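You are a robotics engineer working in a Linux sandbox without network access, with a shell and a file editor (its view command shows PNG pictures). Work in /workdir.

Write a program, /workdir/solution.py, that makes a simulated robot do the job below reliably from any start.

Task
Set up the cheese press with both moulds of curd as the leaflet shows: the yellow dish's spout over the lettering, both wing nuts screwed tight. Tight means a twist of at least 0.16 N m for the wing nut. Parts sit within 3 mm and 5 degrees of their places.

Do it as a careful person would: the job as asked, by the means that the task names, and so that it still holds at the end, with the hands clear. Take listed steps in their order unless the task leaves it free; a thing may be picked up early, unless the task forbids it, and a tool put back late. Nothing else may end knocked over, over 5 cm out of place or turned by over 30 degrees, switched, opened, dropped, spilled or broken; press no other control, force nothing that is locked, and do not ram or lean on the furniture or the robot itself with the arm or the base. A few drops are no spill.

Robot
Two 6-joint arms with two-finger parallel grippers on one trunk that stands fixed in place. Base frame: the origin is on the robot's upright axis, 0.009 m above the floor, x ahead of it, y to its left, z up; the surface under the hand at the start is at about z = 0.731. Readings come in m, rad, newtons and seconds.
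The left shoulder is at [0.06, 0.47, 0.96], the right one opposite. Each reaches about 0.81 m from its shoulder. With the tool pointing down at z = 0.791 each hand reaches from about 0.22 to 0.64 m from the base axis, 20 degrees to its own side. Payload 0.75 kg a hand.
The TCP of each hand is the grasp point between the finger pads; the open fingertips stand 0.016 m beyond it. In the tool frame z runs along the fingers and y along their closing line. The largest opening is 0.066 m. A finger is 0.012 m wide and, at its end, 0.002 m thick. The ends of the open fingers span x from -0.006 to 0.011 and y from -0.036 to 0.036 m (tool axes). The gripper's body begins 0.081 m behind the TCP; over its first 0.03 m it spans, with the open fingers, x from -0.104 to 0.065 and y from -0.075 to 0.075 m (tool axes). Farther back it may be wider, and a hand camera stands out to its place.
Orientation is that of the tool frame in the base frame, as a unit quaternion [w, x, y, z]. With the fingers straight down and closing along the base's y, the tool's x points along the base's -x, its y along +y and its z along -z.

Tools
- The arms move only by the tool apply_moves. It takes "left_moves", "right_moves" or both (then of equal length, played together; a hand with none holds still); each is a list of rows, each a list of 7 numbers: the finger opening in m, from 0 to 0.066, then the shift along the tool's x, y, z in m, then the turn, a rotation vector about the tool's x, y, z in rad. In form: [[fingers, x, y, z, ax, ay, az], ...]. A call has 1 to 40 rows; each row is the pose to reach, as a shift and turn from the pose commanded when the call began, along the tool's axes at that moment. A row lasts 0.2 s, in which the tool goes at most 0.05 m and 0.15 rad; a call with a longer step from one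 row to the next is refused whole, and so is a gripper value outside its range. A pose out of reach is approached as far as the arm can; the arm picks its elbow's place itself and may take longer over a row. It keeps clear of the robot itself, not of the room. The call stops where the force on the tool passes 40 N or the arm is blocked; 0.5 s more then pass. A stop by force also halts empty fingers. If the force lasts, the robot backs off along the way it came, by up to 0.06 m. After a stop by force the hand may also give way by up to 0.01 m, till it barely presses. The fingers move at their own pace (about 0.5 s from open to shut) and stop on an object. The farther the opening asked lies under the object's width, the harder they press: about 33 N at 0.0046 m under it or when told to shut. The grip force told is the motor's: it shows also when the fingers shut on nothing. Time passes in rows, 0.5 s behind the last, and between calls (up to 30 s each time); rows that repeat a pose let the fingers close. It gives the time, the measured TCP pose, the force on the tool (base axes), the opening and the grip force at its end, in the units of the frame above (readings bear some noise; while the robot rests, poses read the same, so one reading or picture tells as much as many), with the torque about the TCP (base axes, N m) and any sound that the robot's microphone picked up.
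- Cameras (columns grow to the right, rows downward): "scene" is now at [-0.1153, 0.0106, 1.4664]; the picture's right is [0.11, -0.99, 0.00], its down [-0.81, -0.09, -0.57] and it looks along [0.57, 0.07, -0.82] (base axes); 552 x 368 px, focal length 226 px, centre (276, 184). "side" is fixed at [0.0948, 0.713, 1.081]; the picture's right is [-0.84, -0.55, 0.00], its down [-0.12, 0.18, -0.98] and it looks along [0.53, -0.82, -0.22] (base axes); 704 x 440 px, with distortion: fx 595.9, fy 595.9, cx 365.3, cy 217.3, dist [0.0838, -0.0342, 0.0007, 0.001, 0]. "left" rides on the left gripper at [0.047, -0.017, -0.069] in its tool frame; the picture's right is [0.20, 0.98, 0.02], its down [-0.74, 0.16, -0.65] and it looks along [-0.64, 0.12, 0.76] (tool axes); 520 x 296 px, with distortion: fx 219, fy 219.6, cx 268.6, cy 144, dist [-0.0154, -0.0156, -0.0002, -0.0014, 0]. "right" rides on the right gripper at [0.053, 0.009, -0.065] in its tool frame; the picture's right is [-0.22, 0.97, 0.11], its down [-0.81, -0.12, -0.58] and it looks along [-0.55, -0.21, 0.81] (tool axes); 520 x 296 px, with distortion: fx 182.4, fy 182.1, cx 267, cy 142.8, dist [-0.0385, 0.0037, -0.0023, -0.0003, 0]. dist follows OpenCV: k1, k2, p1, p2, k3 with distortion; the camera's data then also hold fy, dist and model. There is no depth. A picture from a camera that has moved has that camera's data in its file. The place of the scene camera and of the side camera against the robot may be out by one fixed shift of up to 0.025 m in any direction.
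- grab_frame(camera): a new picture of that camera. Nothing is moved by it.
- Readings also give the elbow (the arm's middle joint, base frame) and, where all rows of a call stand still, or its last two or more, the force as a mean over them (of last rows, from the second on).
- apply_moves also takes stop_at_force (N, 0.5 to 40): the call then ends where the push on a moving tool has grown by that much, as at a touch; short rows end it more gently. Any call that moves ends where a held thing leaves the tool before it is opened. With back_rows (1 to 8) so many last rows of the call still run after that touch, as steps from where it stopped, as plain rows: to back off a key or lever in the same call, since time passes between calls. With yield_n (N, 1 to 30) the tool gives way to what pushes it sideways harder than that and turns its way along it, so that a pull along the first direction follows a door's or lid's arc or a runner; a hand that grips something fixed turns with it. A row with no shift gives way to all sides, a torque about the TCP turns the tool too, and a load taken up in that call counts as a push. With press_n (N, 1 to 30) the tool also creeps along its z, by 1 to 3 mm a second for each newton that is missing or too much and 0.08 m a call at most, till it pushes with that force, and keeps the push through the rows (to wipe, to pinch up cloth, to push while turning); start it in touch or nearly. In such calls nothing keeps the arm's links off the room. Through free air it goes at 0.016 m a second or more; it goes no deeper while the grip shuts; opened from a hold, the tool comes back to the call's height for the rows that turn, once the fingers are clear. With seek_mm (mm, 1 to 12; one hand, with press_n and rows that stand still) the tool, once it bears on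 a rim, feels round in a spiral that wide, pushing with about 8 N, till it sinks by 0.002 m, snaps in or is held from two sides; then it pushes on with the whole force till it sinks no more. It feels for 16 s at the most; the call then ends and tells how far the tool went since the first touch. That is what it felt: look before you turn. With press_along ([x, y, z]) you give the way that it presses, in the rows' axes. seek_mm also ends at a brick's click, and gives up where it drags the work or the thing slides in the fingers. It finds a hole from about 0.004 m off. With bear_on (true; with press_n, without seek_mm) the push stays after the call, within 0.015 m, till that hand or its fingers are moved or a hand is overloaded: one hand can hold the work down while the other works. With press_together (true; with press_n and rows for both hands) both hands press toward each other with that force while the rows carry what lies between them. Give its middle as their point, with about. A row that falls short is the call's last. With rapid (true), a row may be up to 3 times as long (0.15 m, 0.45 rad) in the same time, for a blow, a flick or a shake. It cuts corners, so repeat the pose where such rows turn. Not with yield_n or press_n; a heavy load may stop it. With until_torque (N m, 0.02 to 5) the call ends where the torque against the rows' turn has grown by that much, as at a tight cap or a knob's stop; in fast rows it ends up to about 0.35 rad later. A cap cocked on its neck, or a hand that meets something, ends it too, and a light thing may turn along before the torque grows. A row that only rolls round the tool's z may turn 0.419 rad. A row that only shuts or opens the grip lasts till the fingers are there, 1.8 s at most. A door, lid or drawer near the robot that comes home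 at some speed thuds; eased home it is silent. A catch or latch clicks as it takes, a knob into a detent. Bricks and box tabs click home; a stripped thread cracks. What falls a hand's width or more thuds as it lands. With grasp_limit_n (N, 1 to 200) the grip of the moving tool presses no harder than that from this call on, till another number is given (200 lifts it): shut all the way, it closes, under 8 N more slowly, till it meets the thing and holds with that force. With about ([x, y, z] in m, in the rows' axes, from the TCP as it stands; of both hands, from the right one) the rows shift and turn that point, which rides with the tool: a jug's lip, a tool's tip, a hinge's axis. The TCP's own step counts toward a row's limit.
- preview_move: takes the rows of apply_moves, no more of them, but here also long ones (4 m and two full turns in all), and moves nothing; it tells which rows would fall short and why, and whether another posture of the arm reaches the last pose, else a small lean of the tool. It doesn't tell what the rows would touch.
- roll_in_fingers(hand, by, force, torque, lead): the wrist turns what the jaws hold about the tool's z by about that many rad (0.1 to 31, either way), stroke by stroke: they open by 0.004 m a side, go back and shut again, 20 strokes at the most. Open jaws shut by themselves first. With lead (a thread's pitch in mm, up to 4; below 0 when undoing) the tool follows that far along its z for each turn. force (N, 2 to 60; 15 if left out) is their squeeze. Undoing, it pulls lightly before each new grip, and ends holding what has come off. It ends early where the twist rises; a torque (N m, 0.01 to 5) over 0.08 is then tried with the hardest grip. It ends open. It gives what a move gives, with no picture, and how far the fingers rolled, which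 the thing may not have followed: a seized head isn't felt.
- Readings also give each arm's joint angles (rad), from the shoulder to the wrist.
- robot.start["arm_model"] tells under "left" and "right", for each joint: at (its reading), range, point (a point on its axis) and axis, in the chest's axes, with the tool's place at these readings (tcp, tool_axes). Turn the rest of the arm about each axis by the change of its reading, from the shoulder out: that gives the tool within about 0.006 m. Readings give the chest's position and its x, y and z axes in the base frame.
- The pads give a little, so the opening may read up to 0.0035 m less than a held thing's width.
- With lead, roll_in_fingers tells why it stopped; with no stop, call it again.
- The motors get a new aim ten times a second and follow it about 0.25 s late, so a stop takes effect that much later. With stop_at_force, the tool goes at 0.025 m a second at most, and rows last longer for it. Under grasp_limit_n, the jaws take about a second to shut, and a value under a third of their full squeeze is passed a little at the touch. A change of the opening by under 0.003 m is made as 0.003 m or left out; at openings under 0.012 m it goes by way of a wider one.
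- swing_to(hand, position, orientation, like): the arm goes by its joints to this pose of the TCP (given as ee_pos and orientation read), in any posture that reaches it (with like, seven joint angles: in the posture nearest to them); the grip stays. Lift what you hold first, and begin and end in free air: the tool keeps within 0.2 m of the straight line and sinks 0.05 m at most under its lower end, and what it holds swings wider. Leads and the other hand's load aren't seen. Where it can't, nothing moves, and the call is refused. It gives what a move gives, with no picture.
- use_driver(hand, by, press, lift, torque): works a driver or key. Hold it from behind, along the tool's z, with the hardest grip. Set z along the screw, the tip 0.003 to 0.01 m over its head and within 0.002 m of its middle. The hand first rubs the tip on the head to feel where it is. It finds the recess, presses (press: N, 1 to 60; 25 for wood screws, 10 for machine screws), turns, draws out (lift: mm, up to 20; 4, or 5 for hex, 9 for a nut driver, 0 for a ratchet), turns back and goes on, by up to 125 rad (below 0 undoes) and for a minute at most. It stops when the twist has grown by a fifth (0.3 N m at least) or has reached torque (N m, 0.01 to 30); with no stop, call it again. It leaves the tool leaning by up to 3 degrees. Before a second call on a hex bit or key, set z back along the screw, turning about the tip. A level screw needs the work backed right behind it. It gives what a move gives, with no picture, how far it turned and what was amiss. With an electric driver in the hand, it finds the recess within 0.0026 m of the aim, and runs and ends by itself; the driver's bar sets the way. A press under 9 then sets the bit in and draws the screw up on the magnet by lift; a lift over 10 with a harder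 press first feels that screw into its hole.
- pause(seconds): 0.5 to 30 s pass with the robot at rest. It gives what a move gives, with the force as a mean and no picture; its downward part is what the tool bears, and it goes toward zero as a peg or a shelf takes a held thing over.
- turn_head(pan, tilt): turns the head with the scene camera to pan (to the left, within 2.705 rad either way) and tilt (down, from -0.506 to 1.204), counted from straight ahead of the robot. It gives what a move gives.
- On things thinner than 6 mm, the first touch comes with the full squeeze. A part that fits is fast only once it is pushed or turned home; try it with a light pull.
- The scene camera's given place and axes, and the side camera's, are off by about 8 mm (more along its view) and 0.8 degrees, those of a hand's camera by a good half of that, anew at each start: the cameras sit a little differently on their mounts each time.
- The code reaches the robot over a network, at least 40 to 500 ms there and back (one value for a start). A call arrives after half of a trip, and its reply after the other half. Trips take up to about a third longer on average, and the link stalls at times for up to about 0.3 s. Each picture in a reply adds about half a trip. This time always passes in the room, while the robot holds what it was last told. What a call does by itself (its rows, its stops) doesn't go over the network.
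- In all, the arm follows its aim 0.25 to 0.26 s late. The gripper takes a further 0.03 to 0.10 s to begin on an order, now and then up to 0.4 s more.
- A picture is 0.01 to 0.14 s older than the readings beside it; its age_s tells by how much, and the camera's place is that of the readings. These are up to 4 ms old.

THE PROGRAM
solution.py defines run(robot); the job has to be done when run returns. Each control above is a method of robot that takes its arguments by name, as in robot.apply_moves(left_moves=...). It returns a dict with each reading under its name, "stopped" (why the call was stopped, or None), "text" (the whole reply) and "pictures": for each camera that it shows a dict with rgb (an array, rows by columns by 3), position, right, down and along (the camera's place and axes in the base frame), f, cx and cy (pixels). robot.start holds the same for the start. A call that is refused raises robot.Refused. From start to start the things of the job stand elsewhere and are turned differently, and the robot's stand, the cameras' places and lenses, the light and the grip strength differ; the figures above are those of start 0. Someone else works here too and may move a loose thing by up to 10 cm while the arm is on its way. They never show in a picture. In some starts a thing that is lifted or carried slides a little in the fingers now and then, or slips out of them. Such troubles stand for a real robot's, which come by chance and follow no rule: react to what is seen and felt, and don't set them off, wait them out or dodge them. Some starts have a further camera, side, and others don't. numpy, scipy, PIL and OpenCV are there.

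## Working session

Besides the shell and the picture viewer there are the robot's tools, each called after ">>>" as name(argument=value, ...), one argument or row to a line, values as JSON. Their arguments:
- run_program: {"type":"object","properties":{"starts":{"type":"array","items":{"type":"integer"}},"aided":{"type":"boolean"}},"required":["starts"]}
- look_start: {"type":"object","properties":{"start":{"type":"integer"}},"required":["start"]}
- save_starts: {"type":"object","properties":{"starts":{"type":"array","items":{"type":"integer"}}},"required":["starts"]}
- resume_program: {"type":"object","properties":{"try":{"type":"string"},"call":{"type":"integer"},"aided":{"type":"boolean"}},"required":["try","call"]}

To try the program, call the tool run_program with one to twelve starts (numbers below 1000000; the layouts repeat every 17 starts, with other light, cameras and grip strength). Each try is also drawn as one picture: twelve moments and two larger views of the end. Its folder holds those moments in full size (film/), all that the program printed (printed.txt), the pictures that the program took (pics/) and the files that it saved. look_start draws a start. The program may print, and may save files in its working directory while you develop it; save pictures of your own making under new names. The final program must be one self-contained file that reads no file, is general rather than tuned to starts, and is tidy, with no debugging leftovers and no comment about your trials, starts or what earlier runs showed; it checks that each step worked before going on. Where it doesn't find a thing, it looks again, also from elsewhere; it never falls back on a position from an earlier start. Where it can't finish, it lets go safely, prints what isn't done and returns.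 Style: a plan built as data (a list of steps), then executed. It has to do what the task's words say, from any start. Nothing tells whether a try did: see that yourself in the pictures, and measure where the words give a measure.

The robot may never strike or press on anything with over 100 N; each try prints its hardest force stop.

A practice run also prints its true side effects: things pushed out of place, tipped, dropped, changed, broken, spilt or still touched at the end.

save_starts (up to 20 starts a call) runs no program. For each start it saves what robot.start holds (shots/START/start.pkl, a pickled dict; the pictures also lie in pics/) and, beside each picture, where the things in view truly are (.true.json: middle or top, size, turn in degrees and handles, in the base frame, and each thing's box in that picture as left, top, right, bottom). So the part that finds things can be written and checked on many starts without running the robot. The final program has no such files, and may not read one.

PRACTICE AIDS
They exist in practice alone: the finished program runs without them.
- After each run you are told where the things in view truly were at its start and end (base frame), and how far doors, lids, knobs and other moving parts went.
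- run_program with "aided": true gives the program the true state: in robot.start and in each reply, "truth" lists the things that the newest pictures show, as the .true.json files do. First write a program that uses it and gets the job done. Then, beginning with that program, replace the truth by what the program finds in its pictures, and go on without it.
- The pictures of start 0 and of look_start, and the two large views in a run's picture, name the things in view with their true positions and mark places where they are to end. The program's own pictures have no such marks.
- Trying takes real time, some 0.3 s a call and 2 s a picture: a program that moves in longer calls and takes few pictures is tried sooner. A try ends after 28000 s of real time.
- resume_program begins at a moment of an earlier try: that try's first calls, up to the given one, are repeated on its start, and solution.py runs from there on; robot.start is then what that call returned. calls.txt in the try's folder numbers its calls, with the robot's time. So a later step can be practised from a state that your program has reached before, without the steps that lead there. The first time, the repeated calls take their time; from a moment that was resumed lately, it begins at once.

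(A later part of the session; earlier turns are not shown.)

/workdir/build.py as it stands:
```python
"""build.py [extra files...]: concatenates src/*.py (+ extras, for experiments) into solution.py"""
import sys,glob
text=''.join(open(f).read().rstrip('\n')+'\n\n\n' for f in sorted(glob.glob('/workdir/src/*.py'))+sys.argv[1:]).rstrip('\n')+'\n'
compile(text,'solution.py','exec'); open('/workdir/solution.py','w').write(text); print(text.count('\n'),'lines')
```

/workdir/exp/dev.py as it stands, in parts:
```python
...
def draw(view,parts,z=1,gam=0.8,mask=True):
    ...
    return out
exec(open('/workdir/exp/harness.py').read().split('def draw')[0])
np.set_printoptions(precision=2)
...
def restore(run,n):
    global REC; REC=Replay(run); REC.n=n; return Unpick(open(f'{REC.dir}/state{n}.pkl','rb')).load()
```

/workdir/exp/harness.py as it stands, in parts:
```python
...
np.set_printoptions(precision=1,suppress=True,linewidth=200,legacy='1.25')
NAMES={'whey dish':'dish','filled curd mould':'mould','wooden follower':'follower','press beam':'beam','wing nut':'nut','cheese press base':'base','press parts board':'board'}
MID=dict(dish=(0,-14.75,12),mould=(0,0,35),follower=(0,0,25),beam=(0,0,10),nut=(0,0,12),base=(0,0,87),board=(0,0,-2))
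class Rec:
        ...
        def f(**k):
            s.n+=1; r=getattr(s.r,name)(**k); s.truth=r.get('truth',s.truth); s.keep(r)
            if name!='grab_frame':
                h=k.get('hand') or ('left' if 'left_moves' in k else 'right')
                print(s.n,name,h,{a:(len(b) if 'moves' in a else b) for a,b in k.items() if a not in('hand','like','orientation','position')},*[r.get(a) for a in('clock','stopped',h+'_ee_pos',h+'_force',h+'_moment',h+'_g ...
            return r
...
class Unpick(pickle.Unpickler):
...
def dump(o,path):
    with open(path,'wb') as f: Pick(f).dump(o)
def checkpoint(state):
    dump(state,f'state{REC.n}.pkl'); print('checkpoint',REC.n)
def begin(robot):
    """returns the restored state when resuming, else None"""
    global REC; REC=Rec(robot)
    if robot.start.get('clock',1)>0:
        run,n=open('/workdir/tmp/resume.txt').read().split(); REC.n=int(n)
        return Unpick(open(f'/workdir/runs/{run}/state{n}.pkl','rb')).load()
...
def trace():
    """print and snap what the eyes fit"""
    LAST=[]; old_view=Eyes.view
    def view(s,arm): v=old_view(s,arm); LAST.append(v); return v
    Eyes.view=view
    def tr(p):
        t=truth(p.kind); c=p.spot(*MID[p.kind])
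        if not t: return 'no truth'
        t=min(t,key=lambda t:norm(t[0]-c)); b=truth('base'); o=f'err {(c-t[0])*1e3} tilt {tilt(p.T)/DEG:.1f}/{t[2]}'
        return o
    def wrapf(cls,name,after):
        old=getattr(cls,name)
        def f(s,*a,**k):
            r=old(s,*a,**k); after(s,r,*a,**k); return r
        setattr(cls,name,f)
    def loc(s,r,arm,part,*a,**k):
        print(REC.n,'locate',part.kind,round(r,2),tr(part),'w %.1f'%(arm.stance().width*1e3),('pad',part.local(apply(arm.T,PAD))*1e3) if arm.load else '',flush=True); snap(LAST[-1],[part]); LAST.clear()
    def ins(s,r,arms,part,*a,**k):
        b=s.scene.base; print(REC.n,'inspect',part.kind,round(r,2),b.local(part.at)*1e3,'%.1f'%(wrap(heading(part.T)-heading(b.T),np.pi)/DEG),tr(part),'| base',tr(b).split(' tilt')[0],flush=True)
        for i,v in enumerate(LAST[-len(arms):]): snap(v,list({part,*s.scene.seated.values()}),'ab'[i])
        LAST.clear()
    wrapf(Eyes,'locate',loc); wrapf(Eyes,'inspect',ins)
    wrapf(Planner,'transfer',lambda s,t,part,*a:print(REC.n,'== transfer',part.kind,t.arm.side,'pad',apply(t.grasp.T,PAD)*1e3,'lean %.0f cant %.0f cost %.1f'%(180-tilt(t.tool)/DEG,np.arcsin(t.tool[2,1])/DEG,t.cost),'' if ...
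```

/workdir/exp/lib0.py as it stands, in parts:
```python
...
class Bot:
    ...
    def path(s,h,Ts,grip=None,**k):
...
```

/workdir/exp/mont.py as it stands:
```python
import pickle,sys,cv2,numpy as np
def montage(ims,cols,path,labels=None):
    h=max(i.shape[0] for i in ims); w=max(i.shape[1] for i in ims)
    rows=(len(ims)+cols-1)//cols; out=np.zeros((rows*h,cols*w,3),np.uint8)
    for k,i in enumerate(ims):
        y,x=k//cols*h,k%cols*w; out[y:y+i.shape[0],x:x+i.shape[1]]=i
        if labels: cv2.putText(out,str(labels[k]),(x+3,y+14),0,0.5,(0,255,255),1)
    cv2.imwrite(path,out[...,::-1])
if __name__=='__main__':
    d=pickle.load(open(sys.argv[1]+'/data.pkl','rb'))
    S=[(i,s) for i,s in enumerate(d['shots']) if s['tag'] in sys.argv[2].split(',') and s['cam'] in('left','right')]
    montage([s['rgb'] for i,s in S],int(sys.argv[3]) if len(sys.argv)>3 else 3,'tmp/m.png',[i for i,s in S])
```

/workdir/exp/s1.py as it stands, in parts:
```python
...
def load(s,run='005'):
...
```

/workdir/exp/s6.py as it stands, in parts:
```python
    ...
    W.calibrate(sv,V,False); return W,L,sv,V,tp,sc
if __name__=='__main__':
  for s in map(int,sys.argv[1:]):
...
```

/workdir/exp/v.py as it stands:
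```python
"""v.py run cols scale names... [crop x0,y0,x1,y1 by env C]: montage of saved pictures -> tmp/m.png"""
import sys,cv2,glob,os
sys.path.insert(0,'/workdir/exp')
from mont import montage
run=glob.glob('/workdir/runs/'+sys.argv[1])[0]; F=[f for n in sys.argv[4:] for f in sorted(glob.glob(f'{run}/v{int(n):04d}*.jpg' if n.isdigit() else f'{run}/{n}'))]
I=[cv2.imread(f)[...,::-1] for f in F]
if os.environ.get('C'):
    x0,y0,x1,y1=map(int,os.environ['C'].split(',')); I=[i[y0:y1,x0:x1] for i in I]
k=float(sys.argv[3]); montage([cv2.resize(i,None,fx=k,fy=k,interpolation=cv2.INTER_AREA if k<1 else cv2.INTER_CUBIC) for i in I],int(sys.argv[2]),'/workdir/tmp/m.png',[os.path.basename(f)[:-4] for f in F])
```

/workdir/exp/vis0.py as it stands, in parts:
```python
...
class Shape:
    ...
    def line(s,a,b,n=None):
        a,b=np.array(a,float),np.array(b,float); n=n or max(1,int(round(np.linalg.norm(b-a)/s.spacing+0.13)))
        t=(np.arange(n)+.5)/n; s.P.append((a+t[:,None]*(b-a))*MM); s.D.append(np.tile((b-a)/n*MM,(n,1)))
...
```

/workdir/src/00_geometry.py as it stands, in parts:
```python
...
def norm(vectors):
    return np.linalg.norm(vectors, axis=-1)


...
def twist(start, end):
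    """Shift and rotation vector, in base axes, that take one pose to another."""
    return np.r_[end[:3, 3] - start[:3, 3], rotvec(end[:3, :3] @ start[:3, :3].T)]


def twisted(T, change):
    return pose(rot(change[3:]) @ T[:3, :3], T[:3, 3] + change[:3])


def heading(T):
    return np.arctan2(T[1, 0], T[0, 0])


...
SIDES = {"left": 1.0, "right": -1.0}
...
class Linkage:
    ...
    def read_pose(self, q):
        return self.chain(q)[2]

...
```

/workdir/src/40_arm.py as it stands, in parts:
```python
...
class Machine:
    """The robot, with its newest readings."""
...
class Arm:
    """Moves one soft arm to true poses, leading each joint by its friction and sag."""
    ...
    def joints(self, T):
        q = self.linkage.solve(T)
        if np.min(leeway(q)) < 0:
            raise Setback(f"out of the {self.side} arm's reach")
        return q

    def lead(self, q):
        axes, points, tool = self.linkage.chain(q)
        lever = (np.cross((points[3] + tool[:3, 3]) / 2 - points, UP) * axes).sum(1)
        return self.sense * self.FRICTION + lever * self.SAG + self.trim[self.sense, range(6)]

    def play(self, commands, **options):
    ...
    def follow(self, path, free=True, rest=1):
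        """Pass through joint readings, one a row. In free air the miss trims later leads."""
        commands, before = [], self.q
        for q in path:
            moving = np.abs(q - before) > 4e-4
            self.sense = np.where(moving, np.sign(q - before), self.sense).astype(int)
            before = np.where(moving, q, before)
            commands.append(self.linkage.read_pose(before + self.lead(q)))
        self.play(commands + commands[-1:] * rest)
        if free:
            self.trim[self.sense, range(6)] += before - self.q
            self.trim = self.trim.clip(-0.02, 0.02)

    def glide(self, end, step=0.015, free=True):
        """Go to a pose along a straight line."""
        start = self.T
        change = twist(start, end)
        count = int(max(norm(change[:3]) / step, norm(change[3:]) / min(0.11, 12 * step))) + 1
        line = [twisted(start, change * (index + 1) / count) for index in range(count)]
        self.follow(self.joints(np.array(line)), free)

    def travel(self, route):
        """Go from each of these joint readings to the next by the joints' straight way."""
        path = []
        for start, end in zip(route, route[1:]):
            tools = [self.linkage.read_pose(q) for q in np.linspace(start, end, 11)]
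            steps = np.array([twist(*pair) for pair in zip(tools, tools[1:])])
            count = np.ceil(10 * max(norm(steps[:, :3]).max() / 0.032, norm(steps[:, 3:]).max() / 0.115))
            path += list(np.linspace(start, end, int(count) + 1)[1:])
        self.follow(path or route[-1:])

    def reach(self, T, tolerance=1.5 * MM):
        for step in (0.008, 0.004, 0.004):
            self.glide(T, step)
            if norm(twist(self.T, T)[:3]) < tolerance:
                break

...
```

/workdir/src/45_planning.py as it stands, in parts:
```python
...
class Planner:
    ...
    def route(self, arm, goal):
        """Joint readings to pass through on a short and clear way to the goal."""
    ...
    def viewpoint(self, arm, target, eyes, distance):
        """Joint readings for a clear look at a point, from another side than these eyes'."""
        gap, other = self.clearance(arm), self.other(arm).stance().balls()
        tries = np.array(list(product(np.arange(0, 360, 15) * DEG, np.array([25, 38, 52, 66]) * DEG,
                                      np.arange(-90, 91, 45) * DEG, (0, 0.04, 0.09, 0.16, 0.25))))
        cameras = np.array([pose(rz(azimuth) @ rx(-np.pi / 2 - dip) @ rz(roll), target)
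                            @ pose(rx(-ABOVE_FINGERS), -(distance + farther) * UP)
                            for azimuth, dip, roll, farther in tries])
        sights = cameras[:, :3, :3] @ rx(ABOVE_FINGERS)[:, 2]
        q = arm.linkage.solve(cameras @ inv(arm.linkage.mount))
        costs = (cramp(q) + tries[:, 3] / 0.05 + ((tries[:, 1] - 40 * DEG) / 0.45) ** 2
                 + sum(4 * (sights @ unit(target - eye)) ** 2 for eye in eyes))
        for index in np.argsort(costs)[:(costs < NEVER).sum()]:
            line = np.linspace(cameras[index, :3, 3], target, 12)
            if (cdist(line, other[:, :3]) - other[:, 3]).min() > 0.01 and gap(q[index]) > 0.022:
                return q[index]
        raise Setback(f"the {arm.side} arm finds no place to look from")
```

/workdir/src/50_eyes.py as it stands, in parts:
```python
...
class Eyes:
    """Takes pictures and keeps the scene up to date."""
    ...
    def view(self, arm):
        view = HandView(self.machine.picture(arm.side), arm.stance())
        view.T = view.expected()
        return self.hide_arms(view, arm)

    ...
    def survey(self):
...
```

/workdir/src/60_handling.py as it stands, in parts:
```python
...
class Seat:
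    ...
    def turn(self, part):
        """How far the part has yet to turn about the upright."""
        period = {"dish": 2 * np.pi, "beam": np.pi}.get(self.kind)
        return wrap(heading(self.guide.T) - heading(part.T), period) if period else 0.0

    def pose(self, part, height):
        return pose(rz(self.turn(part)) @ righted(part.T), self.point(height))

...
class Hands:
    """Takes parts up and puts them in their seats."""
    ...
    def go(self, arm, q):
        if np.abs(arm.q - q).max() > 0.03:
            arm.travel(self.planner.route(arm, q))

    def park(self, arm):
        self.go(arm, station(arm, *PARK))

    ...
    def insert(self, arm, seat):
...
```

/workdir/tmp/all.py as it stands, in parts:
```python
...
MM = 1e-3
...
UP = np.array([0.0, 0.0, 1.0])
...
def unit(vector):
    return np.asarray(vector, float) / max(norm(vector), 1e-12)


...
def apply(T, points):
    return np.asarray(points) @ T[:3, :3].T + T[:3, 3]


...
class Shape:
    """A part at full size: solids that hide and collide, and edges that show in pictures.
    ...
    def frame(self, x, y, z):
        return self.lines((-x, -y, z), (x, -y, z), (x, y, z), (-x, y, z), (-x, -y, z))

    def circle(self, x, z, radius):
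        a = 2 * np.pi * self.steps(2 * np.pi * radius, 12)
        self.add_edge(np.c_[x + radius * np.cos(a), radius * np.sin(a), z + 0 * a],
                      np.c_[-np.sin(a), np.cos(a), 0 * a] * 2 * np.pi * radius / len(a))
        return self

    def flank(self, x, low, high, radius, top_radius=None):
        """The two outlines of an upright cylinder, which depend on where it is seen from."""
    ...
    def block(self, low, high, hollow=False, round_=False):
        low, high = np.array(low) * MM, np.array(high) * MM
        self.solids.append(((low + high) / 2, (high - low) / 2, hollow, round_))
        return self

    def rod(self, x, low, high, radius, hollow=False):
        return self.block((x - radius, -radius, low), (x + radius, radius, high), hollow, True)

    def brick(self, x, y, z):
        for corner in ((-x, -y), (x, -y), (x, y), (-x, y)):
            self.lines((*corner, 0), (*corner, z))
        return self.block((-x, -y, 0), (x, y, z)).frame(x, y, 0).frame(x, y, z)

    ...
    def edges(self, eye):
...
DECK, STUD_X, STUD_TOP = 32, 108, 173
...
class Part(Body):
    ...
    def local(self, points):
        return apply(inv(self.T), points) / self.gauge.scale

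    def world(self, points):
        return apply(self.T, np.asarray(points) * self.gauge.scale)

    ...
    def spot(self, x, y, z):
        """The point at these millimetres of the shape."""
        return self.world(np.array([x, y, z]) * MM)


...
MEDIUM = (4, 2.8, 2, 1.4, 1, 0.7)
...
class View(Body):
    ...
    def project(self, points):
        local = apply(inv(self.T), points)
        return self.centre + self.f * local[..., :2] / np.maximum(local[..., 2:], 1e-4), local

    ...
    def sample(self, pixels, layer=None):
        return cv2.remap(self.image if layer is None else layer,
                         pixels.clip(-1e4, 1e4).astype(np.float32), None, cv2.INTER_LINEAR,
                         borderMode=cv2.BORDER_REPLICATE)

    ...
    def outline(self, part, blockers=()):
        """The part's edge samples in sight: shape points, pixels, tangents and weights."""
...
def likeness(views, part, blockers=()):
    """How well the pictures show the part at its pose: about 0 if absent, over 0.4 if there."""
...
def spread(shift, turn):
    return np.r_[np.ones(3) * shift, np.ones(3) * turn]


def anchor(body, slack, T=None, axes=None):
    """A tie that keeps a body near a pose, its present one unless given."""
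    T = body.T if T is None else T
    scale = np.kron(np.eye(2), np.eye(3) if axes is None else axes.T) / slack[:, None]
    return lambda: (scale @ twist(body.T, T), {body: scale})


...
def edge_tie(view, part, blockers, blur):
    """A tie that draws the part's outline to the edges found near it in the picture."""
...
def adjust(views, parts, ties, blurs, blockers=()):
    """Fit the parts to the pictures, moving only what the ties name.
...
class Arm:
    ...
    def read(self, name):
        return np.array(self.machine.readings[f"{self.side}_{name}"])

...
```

```bash
cd /workdir && python - <<'E'
p='/workdir/exp/harness.py'; s=open(p).read()
s=s.replace("    LAST=[]; old_view","    import builtins; F=open('trace.txt','w'); globals()['note']=print=lambda *a,**k:builtins.print(*a,file=F,flush=True)\n    LAST=[]; old_view"); open(p,'w').write(s)
E
python exp/v.py 015_start13 2 0.75 90 136
```

```text
(no output)
```

View /workdir/tmp/m.png

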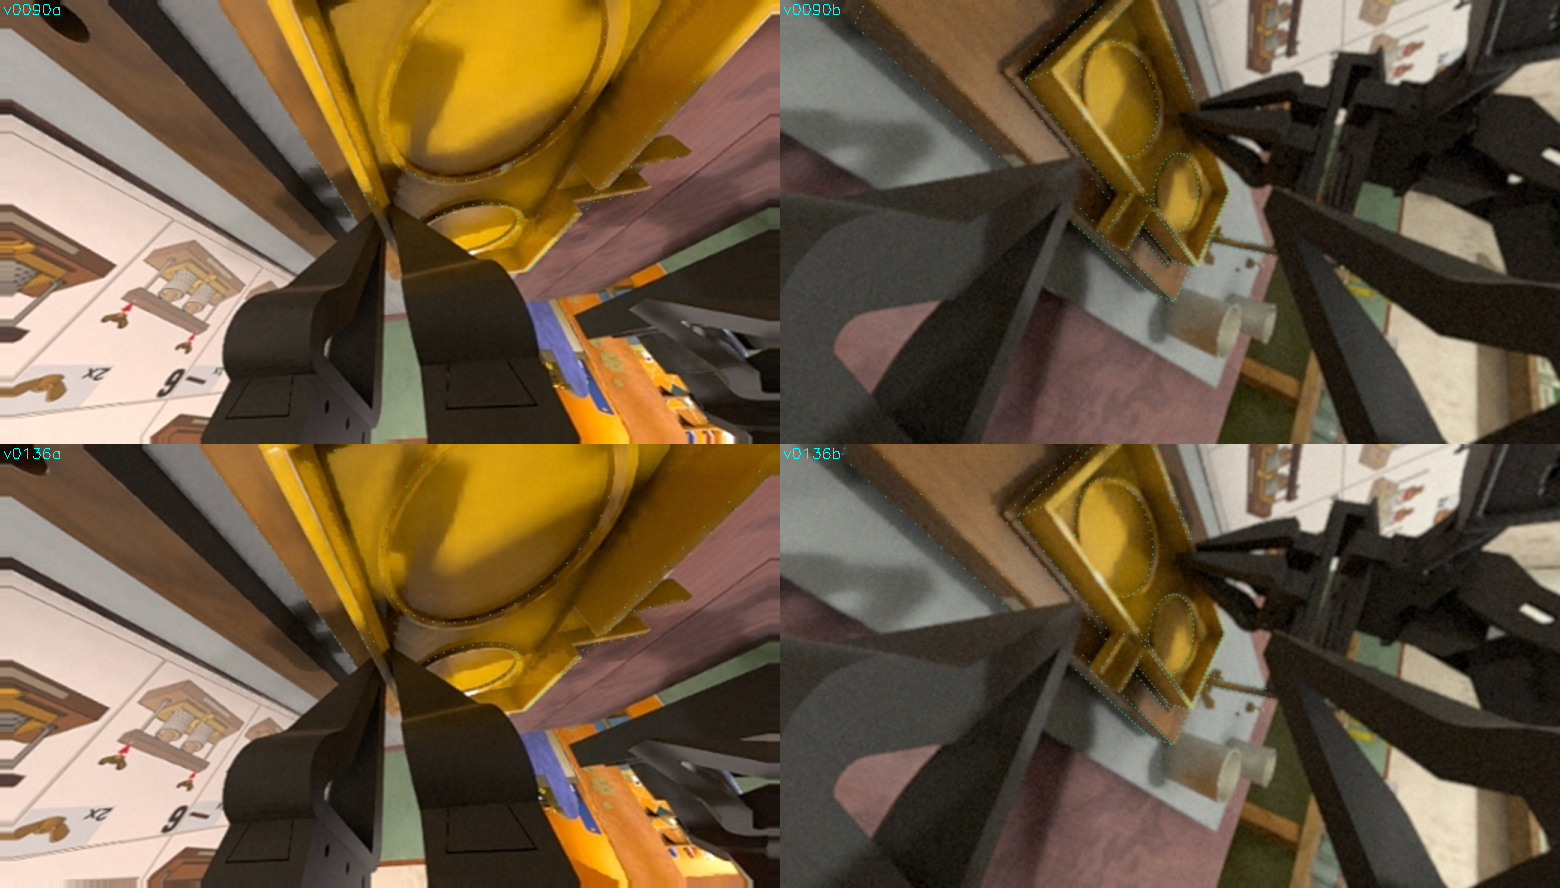

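```bash
cd /workdir && python - <<'E'
import cv2,numpy as np,sys
sys.path.insert(0,'exp')
from mont import montage
I=[cv2.imread(f)[...,::-1] for f in('runs/015_start10/v0074b.jpg','runs/015_start10/v0184b.jpg','runs/015_start9/v0070b.jpg','runs/015_start9/v0097b.jpg')]
montage([cv2.resize(i[0:420,200:880],None,fx=1.15,fy=1.15,interpolation=cv2.INTER_CUBIC) for i in I],2,'tmp/m.png')
E
```

```text
(no output)
```

View /workdir/tmp/m.png

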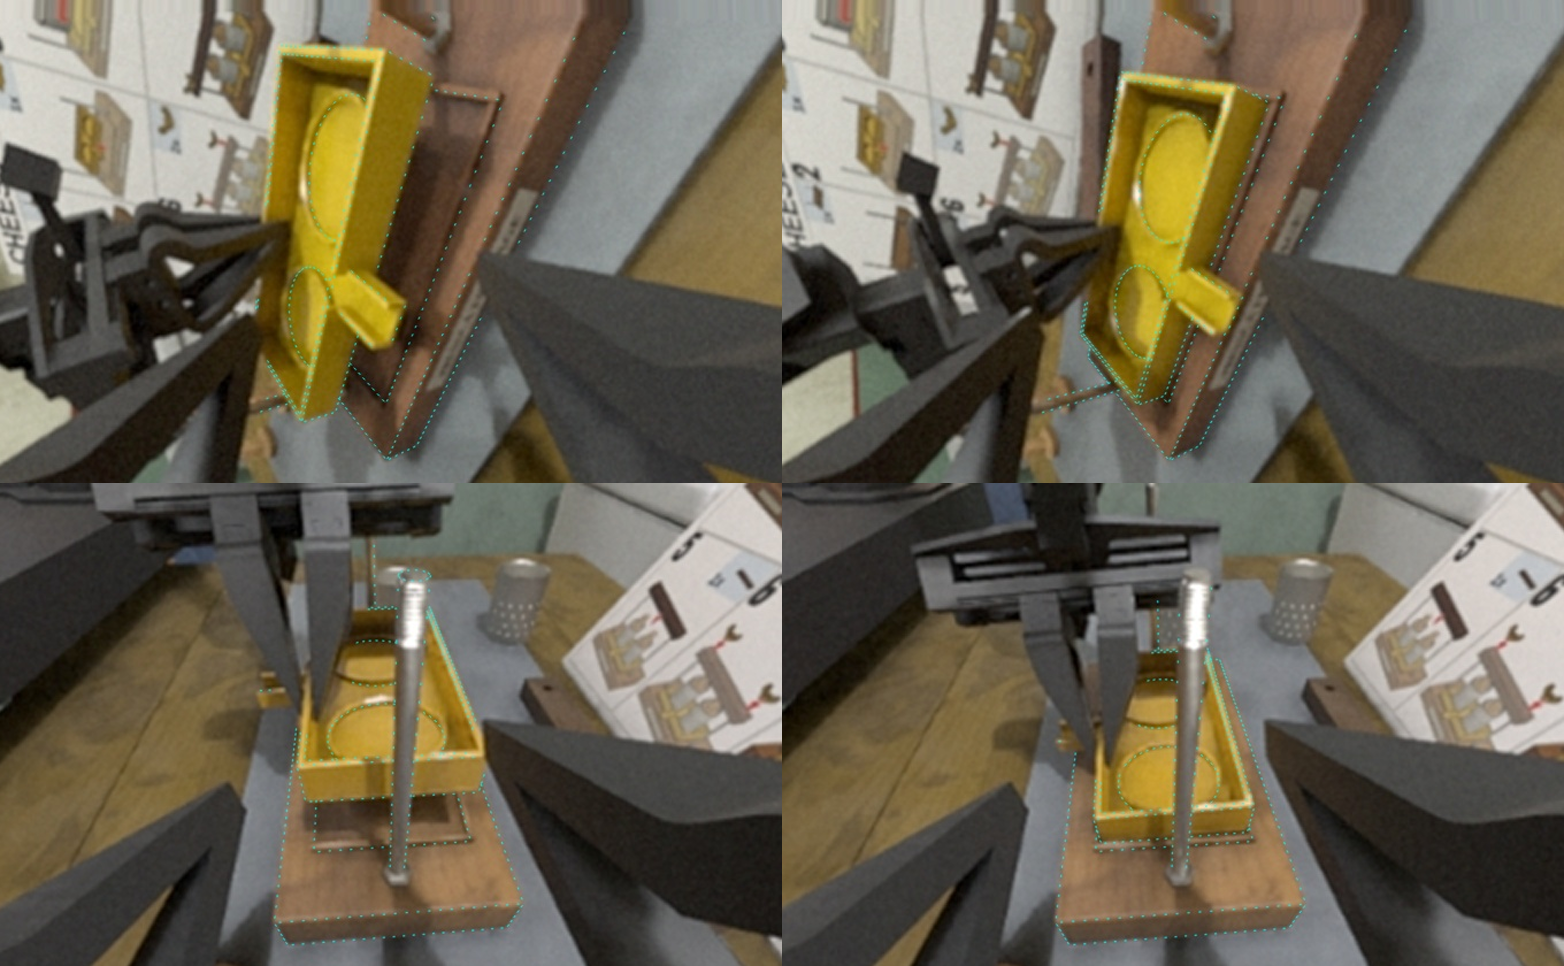

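```bash
cd /workdir && cat >> exp/dev.py <<'E'
def views_at(H,ns):
    """hand views taken at these call numbers of the restored run"""
    E=getattr(H,'eyes',H); out=[]
    for n in ns:
        REC.n=n-1; cam=list(REC.tape[n]['pictures'])[0]; E.machine.robot=REC
        out.append(E.view([a for a in E.arms if a.side==cam][0]))
    return out
E
cat > exp/g1.py <<'E'
from dev import *
import dev
ims=[]
for run,ns in(('015_start10',[74]),('015_start9',[70]),('015_start13',[72])):
    H=restore(run,56); W=H.scene; V=views_at(H,ns); b=W.base
    sh=Shape(4).brick(129.5,64.6,DECK)
    for x in(-108,108): sh.flank(x,DECK+8,STUD_TOP-15,3.8)
    b.shape=sh
    for v in V:
        adjust([v],[b],[anchor(v,spread(.002,.005))],MEDIUM); e=b.local(v.at)*1e3; print(run,e)
        X,Y=np.meshgrid(np.arange(-135,135,.2),np.arange(70,-70,-.2)); im=v.sample(v.project(b.world(np.dstack([X,Y,X*0+DECK+3])*MM))[0]); im=(255*(im/255)**.65).astype(np.uint8)
        for x in range(-130,131,5):
            for y in range(-65,66,5): cv2.circle(im,(int((x+135)*5),int((70-y)*5)),2 if x in(-85,85,0) and y%20==0 or y in(-45,45) and x%20==0 else 0,(0,255,255),-1)
        ims.append(im[:,:520] if e[0]<0 else im[:,-520:])
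montage(ims,3,'/workdir/tmp/m.png')
E
cd exp && python g1.py
```

```text
015_start10 [ 592.67 -246.83  345.11]
015_start9 [ 504.89 -227.31  355.4 ]
015_start13 [-701.74 -218.37  341.13]
```

View /workdir/tmp/m.png

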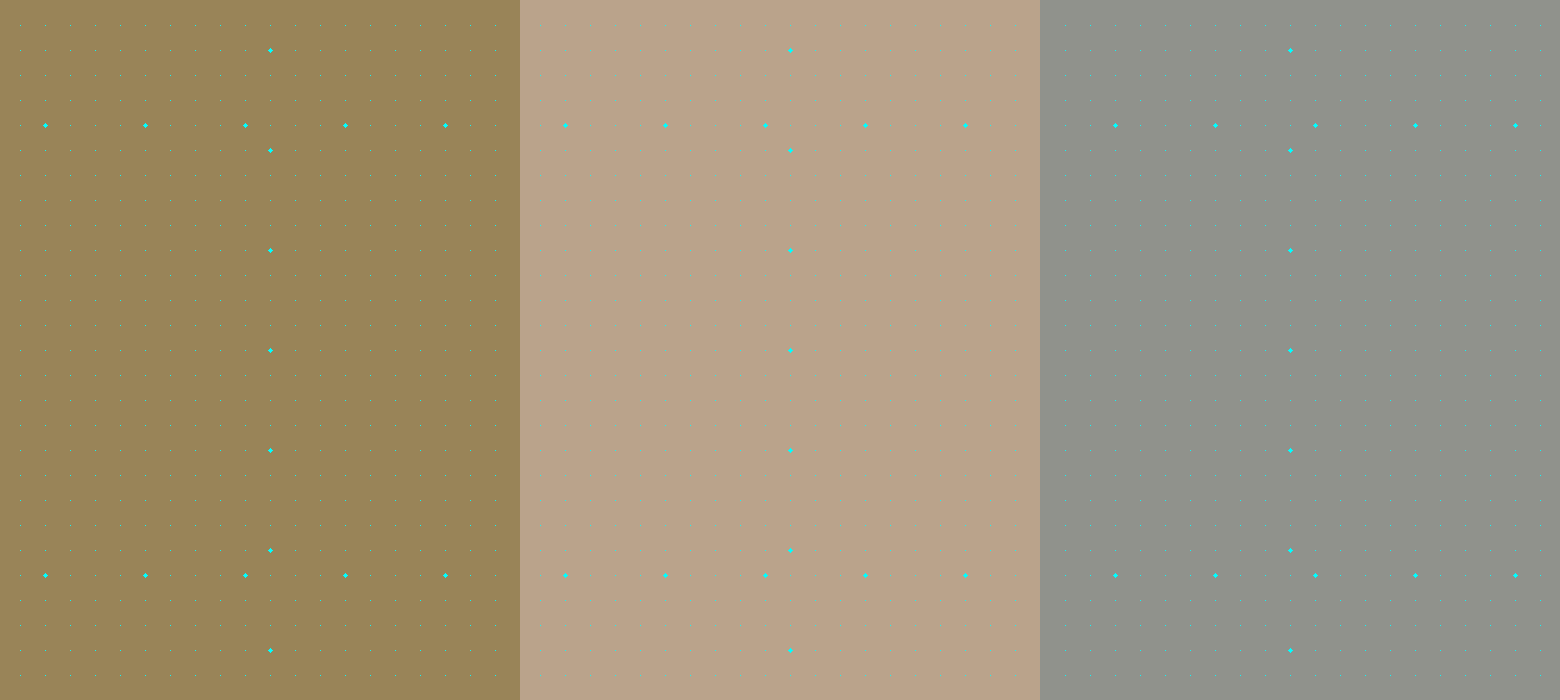

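```bash
cd /workdir && sed -i 's/        REC.n=n-1; cam=/        [E.machine.readings.update(REC.tape[k]) for k in sorted(REC.tape) if k<n]; REC.n=n-1; cam=/' exp/dev.py && cd exp && python g1.py
```

```text
015_start10 [  63.34 -151.38  172.47]
015_start9 [203.5  -14.69 201.86]
015_start13 [-108.49 -115.24  167.86]
```

View /workdir/tmp/m.png

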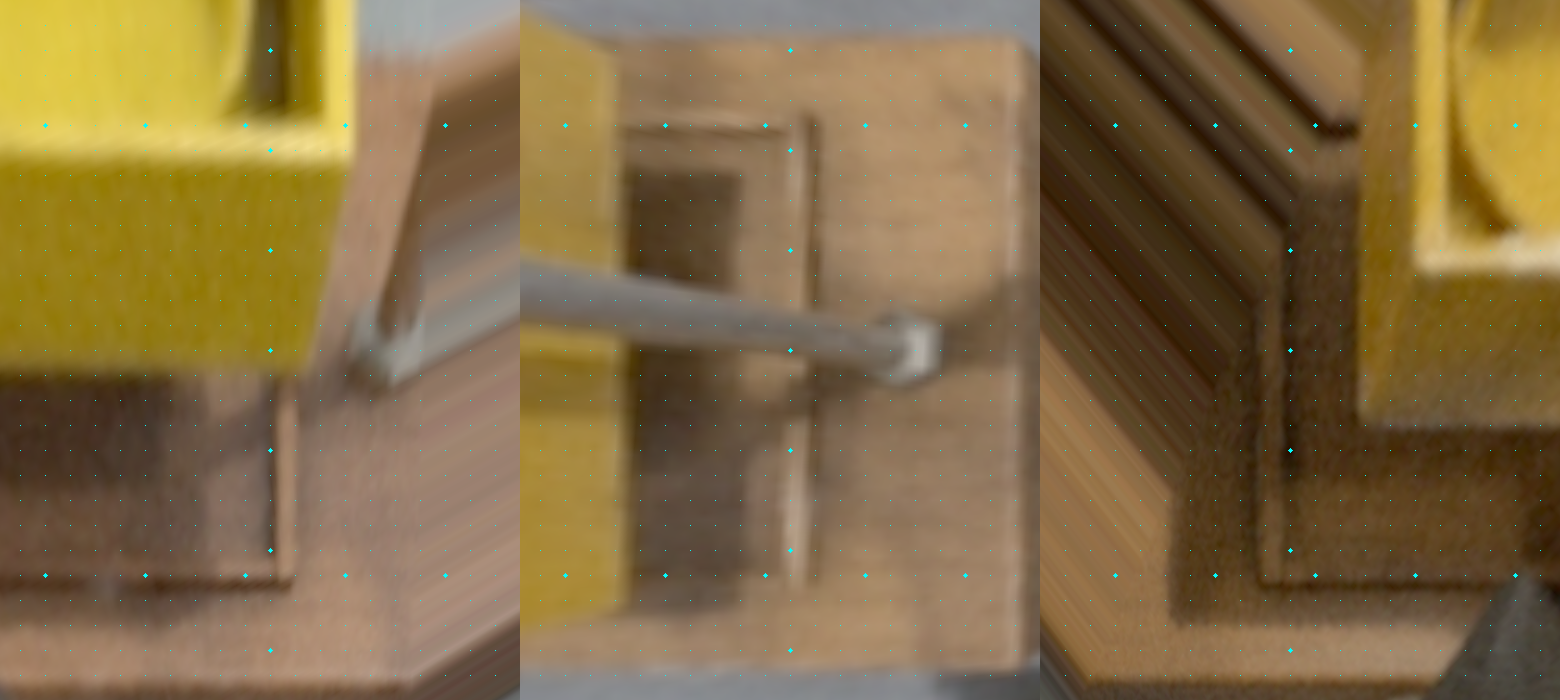

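```bash
cd /workdir && grep -n "refus" -B2 runs/015_start0/calls.txt | cut -c1-300 | tail -3; python - <<'E'
p='/workdir/src/40_arm.py'; s=open(p).read()
a=s.index("    def travel("); b=s.index("    def reach(")
s=s[:a]+'''    def travel(self, route):
        """Go from each of these joint readings to the next by the joints' straight way."""
        path = []
        for start, end in zip(route, route[1:]):
            tools = [self.linkage.read_pose(q) for q in np.linspace(start, end, 11)]
            steps = np.array([twist(*pair) for pair in zip(tools, tools[1:])])
            rows = 10 * max(norm(steps[:, :3]).max() / 0.028, norm(steps[:, 3:]).max() / 0.11)
            path += list(np.linspace(start, end, int(np.ceil(rows)) + 1)[1:])
        self.follow(path or route[-1:])

'''+s[b:]
s=s.replace('''        commands, before = [], self.q
''','''        commands, before = [self.command], self.q
''')
s=s.replace('''            commands.append(self.linkage.read_pose(before + self.lead(q)))
        self.play(commands + commands[-1:] * rest)
''','''            commands += line(commands[-1], self.linkage.read_pose(before + self.lead(q)), 0.048, 0.145)
        self.play(commands[1:] + commands[-1:] * rest)
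''')
a=s.index("        start = self.T\n        change = twist(start, end)"); b=s.index("    def travel(")
s=s[:a]+'''        self.follow(self.joints(np.array(line(self.T, end, step, min(0.11, 12 * step)))), free)

'''+s[b:]
open(p,'w').write(s)
p='/workdir/src/00_geometry.py'; s=open(p).read()
s=s.replace('''def heading(T):''','''def line(start, end, shift, turn):
    """Even steps from one pose to another, none longer than this shift and turn."""
    change = twist(start, end)
    count = int(max(norm(change[:3]) / shift, norm(change[3:]) / turn)) + 1
    return [twisted(start, change * (index + 1) / count) for index in range(count)]


def heading(T):''')
open(p,'w').write(s)
p='/workdir/src/45_planning.py'; s=open(p).read()
s=s.replace("            line = np.linspace(cameras","            sight = np.linspace(cameras").replace("cdist(line, other","cdist(sight, other")
open(p,'w').write(s)
E
cat > exp/e8.py <<'E'
def run(robot):
    H=begin(robot); trace()
    m=Machine(REC); H=Eyes(m,[Arm(m,h) for h in SIDES]); H.survey(); H=Hands(H); checkpoint(H); W=H.scene
    T=[(W.base,(x,0,35),.11,5) for x in(-95,95)]+[(W.base,(x,0,165),.085,3) for x in(-108,108)]+[(W.base,(0,0,60),.17,4)]
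    for p in W.parts[1:]:
        T+={'dish':[(p,(0,-15,10),.115,6)],'mould':[(p,(0,0,45),.11,3)],'follower':[(p,(0,0,25),.1,3)],'nut':[(p,(0,0,10),.085,3)],'beam':[(p,(x,0,15),.11,2) for x in(-100,100)]}[p.kind]
    L=[]
    for arm in H.arms:
        for p,at,d,n in T:
            t=p.spot(*at); E=[]
            if norm((t-arm.linkage.shoulder)[:2])>.72: continue
            for k in range(n):
                try: H.go(arm,H.planner.viewpoint(arm,t,E,d))
                except Setback as e: note(e); break
                REC.pause(seconds=.5); v=H.eyes.view(arm); E.append(v.at); L.append((W.parts.index(p),REC.n)); note(p.kind,at,REC.n,round(norm(v.at-t),2))
        H.park(arm)
    pickle.dump(L,open('shots.pkl','wb'))
E
python build.py exp/harness.py exp/e8.py
```

```text
1703 lines
```

>>> run_program(
  starts=[10,14],
  aided=true,
)

```text
start 10: the program ran to its end; ended at 858 s after 271 calls; force stops 0; side effects: none; picture: runs/016_start10/film.png
truly, at the start (base frame, m): whey dish middle [0.367, 0.296, 0.764], turned 174.0 degrees; filled curd mould middle [0.419, -0.165, 0.787], turned -148.0 degrees; wooden follower middle [0.596, 0.297, 0.777], turned -22.0 degrees; filled curd mould middle [0.4, -0.318, 0.783], turned 5.0 degrees; wooden follower middle [0.605, 0.425, 0.777], turned -121.0 degrees; press beam middle [0.608, 0.055, 0.763], turned 113.0 degrees; wing nut middle [0.637, -0.128, 0.764], turned -27.0 degrees; wing nut middle [0.583, -0.352, 0.764], turned -126.0 degrees; cheese press base middle [0.484, 0.029, 0.837], turned -83.0 degrees; press parts board middle [0.523, 0.033, 0.751], turned -83.0 degrees
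truly, at the end (base frame, m): whey dish middle [0.367, 0.296, 0.764], turned 174.0 degrees; filled curd mould middle [0.419, -0.165, 0.787], turned -148.0 degrees; wooden follower middle [0.596, 0.297, 0.777], turned -22.0 degrees; filled curd mould middle [0.4, -0.318, 0.783], turned 5.0 degrees; wooden follower middle [0.605, 0.425, 0.777], turned -121.0 degrees; press beam middle [0.608, 0.055, 0.763], turned 113.0 degrees; wing nut middle [0.637, -0.128, 0.764], turned -27.0 degrees; wing nut middle [0.583, -0.352, 0.764], turned -126.0 degrees
checkpoint 56

start 14: the program ran to its end; ended at 869 s after 287 calls; force stops 0; side effects: none; picture: runs/016_start14/film.png
truly, at the start (base frame, m): whey dish middle [0.397, 0.149, 0.754], turned -13.0 degrees; filled curd mould middle [0.547, 0.264, 0.777], turned -149.0 degrees; wooden follower middle [0.475, -0.329, 0.767], turned -59.0 degrees; filled curd mould middle [0.386, -0.521, 0.777], turned -166.0 degrees; wooden follower middle [0.67, 0.205, 0.767], turned 118.0 degrees; press beam middle [0.635, -0.134, 0.752], turned 93.0 degrees; wing nut middle [0.634, -0.33, 0.754], turned 60.0 degrees; wing nut middle [0.56, -0.529, 0.754], turned 178.0 degrees; cheese press base middle [0.488, -0.158, 0.829], turned -89.0 degrees; press parts board middle [0.527, -0.157, 0.74], turned -89.0 degrees
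truly, at the end (base frame, m): whey dish middle [0.397, 0.149, 0.754], turned -13.0 degrees; filled curd mould middle [0.547, 0.264, 0.777], turned -149.0 degrees; wooden follower middle [0.475, -0.329, 0.767], turned -59.0 degrees; filled curd mould middle [0.386, -0.521, 0.777], turned -166.0 degrees; wooden follower middle [0.67, 0.205, 0.767], turned 118.0 degrees; press beam middle [0.635, -0.134, 0.752], turned 93.0 degrees; wing nut middle [0.634, -0.33, 0.754], turned 60.0 degrees; wing nut middle [0.56, -0.529, 0.754], turned 178.0 degrees
checkpoint 56
```

```bash
cd /workdir && cat > exp/g2.py <<'E'
from dev import *
def closeups(run):
    H=restore(run,56); L=pickle.load(open(f'/workdir/runs/{run}/shots.pkl','rb')); V=views_at(H,[n for i,n in L]); W=H.scene
    lines=[l for l in open(f'/workdir/runs/{run}/trace.txt') if '(' in l]
    for v,(i,n),l in zip(V,L,lines): v.part=W.parts[i]; v.n=n; v.tgt=eval(l[l.index('('):l.index(')')+1]); v.d=float(l.split()[-1])
    return H,V
def crop(v,p,r,S=380,over=True):
    """virtual upright pinhole camera aimed at the target, half-width r mm"""
    t=p.spot(*v.tgt); z=unit(t-v.at); x=unit(np.cross(z,UP)); u=copy(v); u.T=pose(np.c_[x,np.cross(z,x),z],v.at); u.f=S/2*norm(t-v.at)/(r*MM); u.centre=np.array([S/2,S/2])
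    X,Y=np.meshgrid(np.arange(S),np.arange(S)); P=apply(u.T,np.dstack([(X-S/2)/u.f,(Y-S/2)/u.f,X*0+1.]))
    u.image=cv2.remap(v.image,v.project(P)[0].astype(np.float32),None,cv2.INTER_CUBIC).clip(0,255); u.clear=np.ones((S,S),np.uint8)
    return draw(u,[p] if over else [],1,.7)
if __name__=='__main__':
    H,V=closeups(sys.argv[1]); kind=sys.argv[2]; ims=[]
    for v in V:
        if v.part.kind==kind and eval(sys.argv[4]):
            adjust([v],[v.part],[anchor(v,spread(.001,.003))],MEDIUM,H.scene.parts); ims.append(crop(v,v.part,float(sys.argv[3])))
    montage(ims[:12],4,'/workdir/tmp/m.png')
E
cd exp && python g2.py 016_start10 base 38 'v.d<.14 and v.tgt[0]<0'
```

```text
(no output)
```

View /workdir/tmp/m.png

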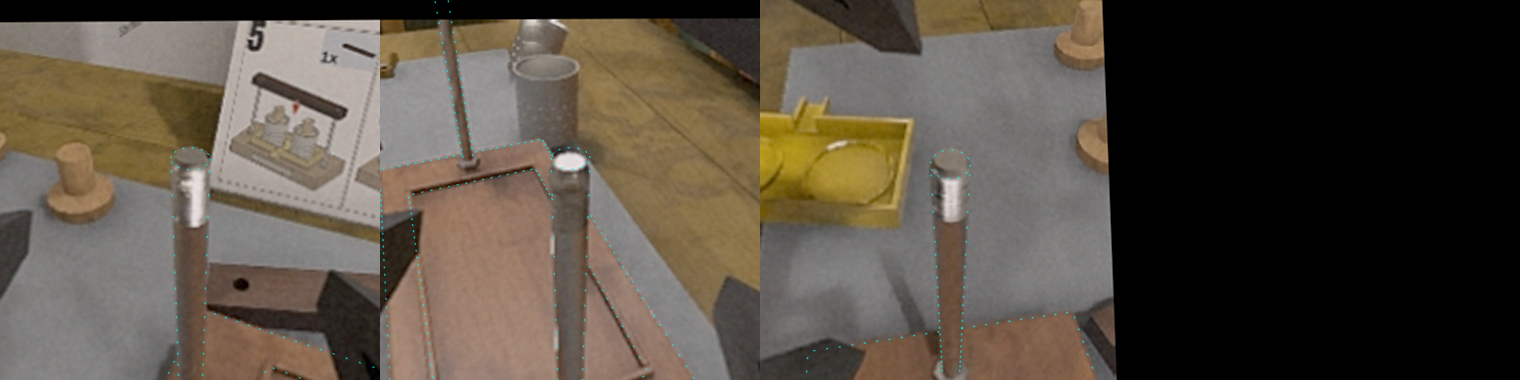

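```bash
cd /workdir/exp && python g2.py 016_start10 base 62 'v.d<.17 and v.tgt[2]==35'
```

```text
(no output)
```

View /workdir/tmp/m.png

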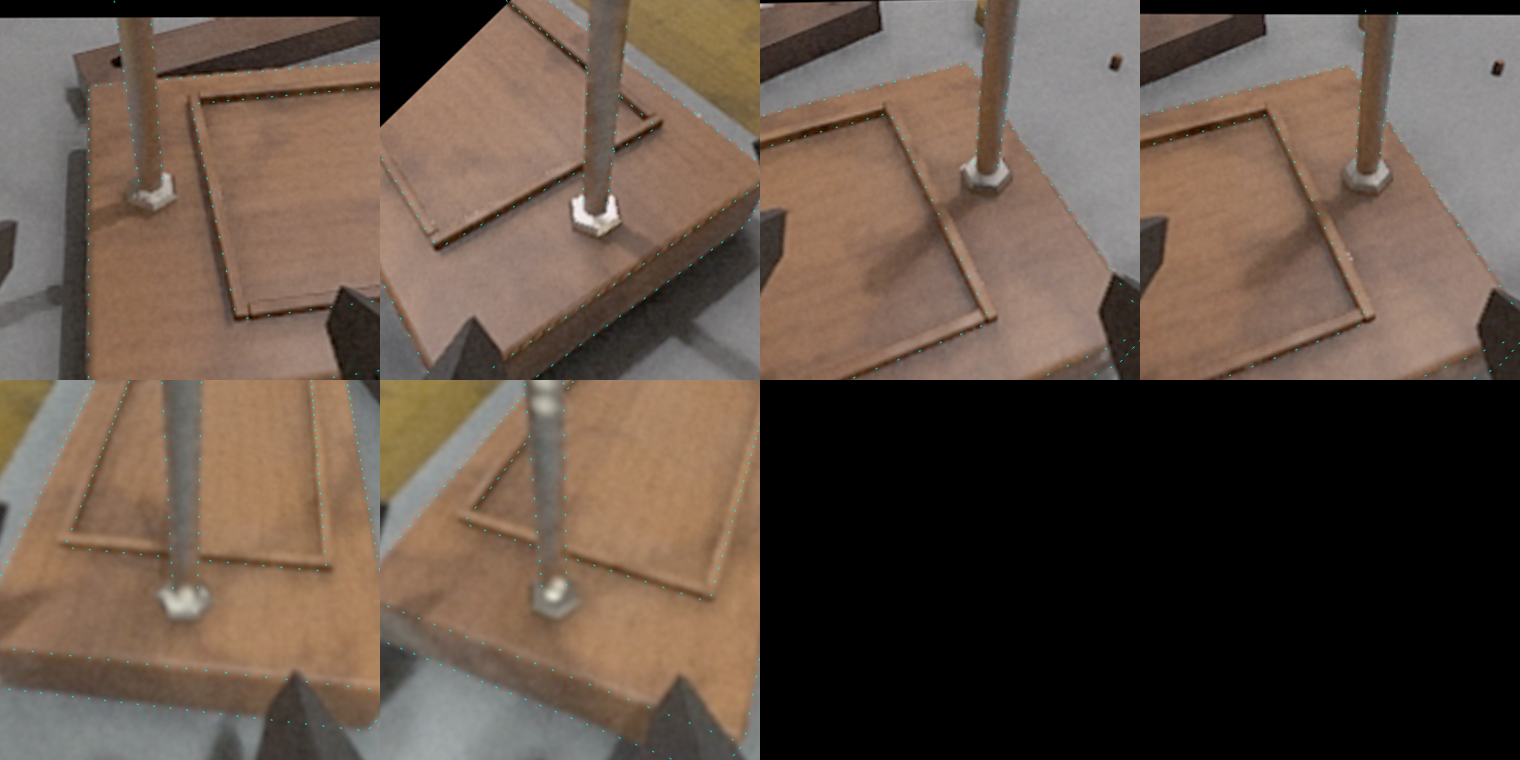

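```bash
cd /workdir/exp && cat > g3.py <<'E'
from g2 import *
def base(a=129.7,b=64.8,h=32,ix=86,iy=43.5,ox=89.5,oy=47,rh=35,sx=108,sr=3.9,top=173,tr=3.3,hr=7,hh=36):
    s=Shape(6).brick(a,b,h).block((-ox,-oy,h),(ox,oy,rh)).block((-ix,-iy,h),(ix,iy,rh),True)
    for z in(h,rh): s.frame(ix,iy,z).frame(ox,oy,z)
    for x in(-sx,sx): s.rod(x,h,top-3,sr).flank(x,40,top-4,sr).circle(x,top,tr).circle(x,hh,hr)
    return s
def dish(a=85,b=42.5,h=23,ia=82,ib=39.5,rx=42.6,ri=30.4,ro=32.5,rz=5,fl=3,sw=11,sy=72,s1=16,s2=16,s0=6):
    s=Shape(5).brick(a,b,h).block((-ia,-ib,fl),(ia,ib,h),True).frame(ia,ib,h).block((-sw,-sy,4),(sw,-b,14))
    for k in(-1,1):
        s.rod(k*rx,fl,rz,ro).rod(k*rx,fl,rz,ri,True).circle(k*rx,rz,ri).circle(k*rx,rz,ro).circle(k*rx,fl,ri).circle(k*rx,fl,ro).lines((k*sw,-sy,s1),(k*sw,-b,s2))
    return s.lines((-sw,-sy,s0),(sw,-sy,s0))
def mould(r=29,r0=29,h=69.6,ro=29.7,ri=27.2,c=48,cr=26.8):
    s=Shape(5).rod(0,0,h,r).rod(0,c,h,27,True).circle(0,0,r0).flank(0,0,h-3,r).circle(0,c,cr)
    return s.circle(0,h-.6,ro).circle(0,h,ri)
def follower(r=25.8,d=11.7,k=12.5,k2=12.5,h=49.4):
    s=Shape(4).rod(0,0,d,r).rod(0,d,h,k-.2).circle(0,0,r).circle(0,d,r).flank(0,0,d,r).circle(0,d,k)
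    return s.circle(0,h,k2).flank(0,d,h,k)
def beam(a=128,b=15.9,h=19.6,x=108,r=4.8):
    s=Shape(4).brick(a,b,h)
    for k in(-x,x): s.rod(k,0,h,r,True).circle(k,h,r)
    return s
def nut(r0=10.4,r1=8.8,h=10.6,ri=4.1,t=1.8,x0=10.5,x1=25,z1=11,x2=26,x3=23.5,z3=23.5,x4=17.5,z5=11):
    s=Shape(2.5).rod(0,0,4,9.8).rod(0,4,h,r1).rod(0,0,h,ri,True).circle(0,0,r0).circle(0,h,r1).circle(0,h,ri)
    wing=((x0,1),(x1,z1),(x2,18),(x3,z3),(x4,z3),(8,z5))
    for side in(-1,1):
        for x,z in((12,9),(16.5,13),(21,18)): s.block((side*x-4,-t,z-5),(side*x+4,t,z+5))
        for y in(-t,t): s.lines(*[(side*x,y,z) for x,z in wing])
    return s.flank(0,0,h,r0,r1)
class Dims:
    def __init__(s,f): s.f=f; s.x0=np.array(f.__defaults__,float); s.x=s.x0.copy(); s.size=len(s.x)
    def nudge(s,c): s.x=s.x+c
def fit(f,V,W):
    D=Dims(f); A=[anchor(v,spread(.0007,.003)) for v in V]; P=list({v.part for v in V}); A+=[anchor(p,spread(.003,.02)) for p in P]
    for p in P: p.shape=f(*D.x)
    for v,a in zip(V,A): adjust([v],[v.part],[a],MEDIUM,W.parts)
    for it in range(8):
        S=f(*D.x); Sd=[f(*(D.x+1e-4*e)) for e in np.eye(D.size)]; x=D.x.copy(); ties=[]
        for p in P: p.shape=S
        for v in V:
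            p=v.part; t=edge_tie(v,p,W.parts,1 if it<3 else .7)
            if t is None: continue
            eye=p.local(v.at); E=S.edges(eye)[0]; idx=cdist(v.outline(p,W.parts)[0],E).argmin(1)
            G=np.stack([(s.edges(eye)[0][idx]-E[idx])/1e-4@p.T[:3,:3].T*p.gauge.scale if len(s.edges(eye)[0])==len(E) else 0*E[idx] for s in Sd],-1)
            def tie(t=t,G=G,p=p,x=x):
                m,s=t(); J=np.einsum('ni,nik->nk',s[p][:,:3],G); del s[p.gauge]; s[D]=J; return m-J@(D.x-x),s
            ties.append(tie)
        adjust([],[],A+ties+[lambda:((D.x0-D.x)/3,{D:np.eye(D.size)/3})],[1])
    for p in P: p.shape=f(*D.x)
    print(f.__name__,len(V),'%.2f'%np.mean([likeness([v],v.part,W.parts) for v in V]),' '.join(f'{n}={x:.1f}' for n,x in zip(f.__code__.co_varnames,D.x)))
if __name__=='__main__':
  for run in('016_start10','016_start14'):
    H,V=closeups(run); print('scale',H.scene.gauge.scale,{t['name']:t['size'] for t in REC.tape[REC.n0]['truth'] if t['name'] in NAMES})
    for f in(base,dish,mould,follower,beam,nut): fit(f,[v for v in V if v.part.kind==f.__name__ and v.d<.2],H.scene)
E
python g3.py
```

```text
Traceback (most recent call last):
  File "/workdir/exp/g3.py", line 52, in <module>
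    H,V=closeups(run); print('scale',H.scene.gauge.scale,{t['name']:t['size'] for t in REC.tape[REC.n0]['truth'] if t['name'] in NAMES})
                                                                                       ^^^
NameError: name 'REC' is not defined. Did you mean: 'Rec'?
```

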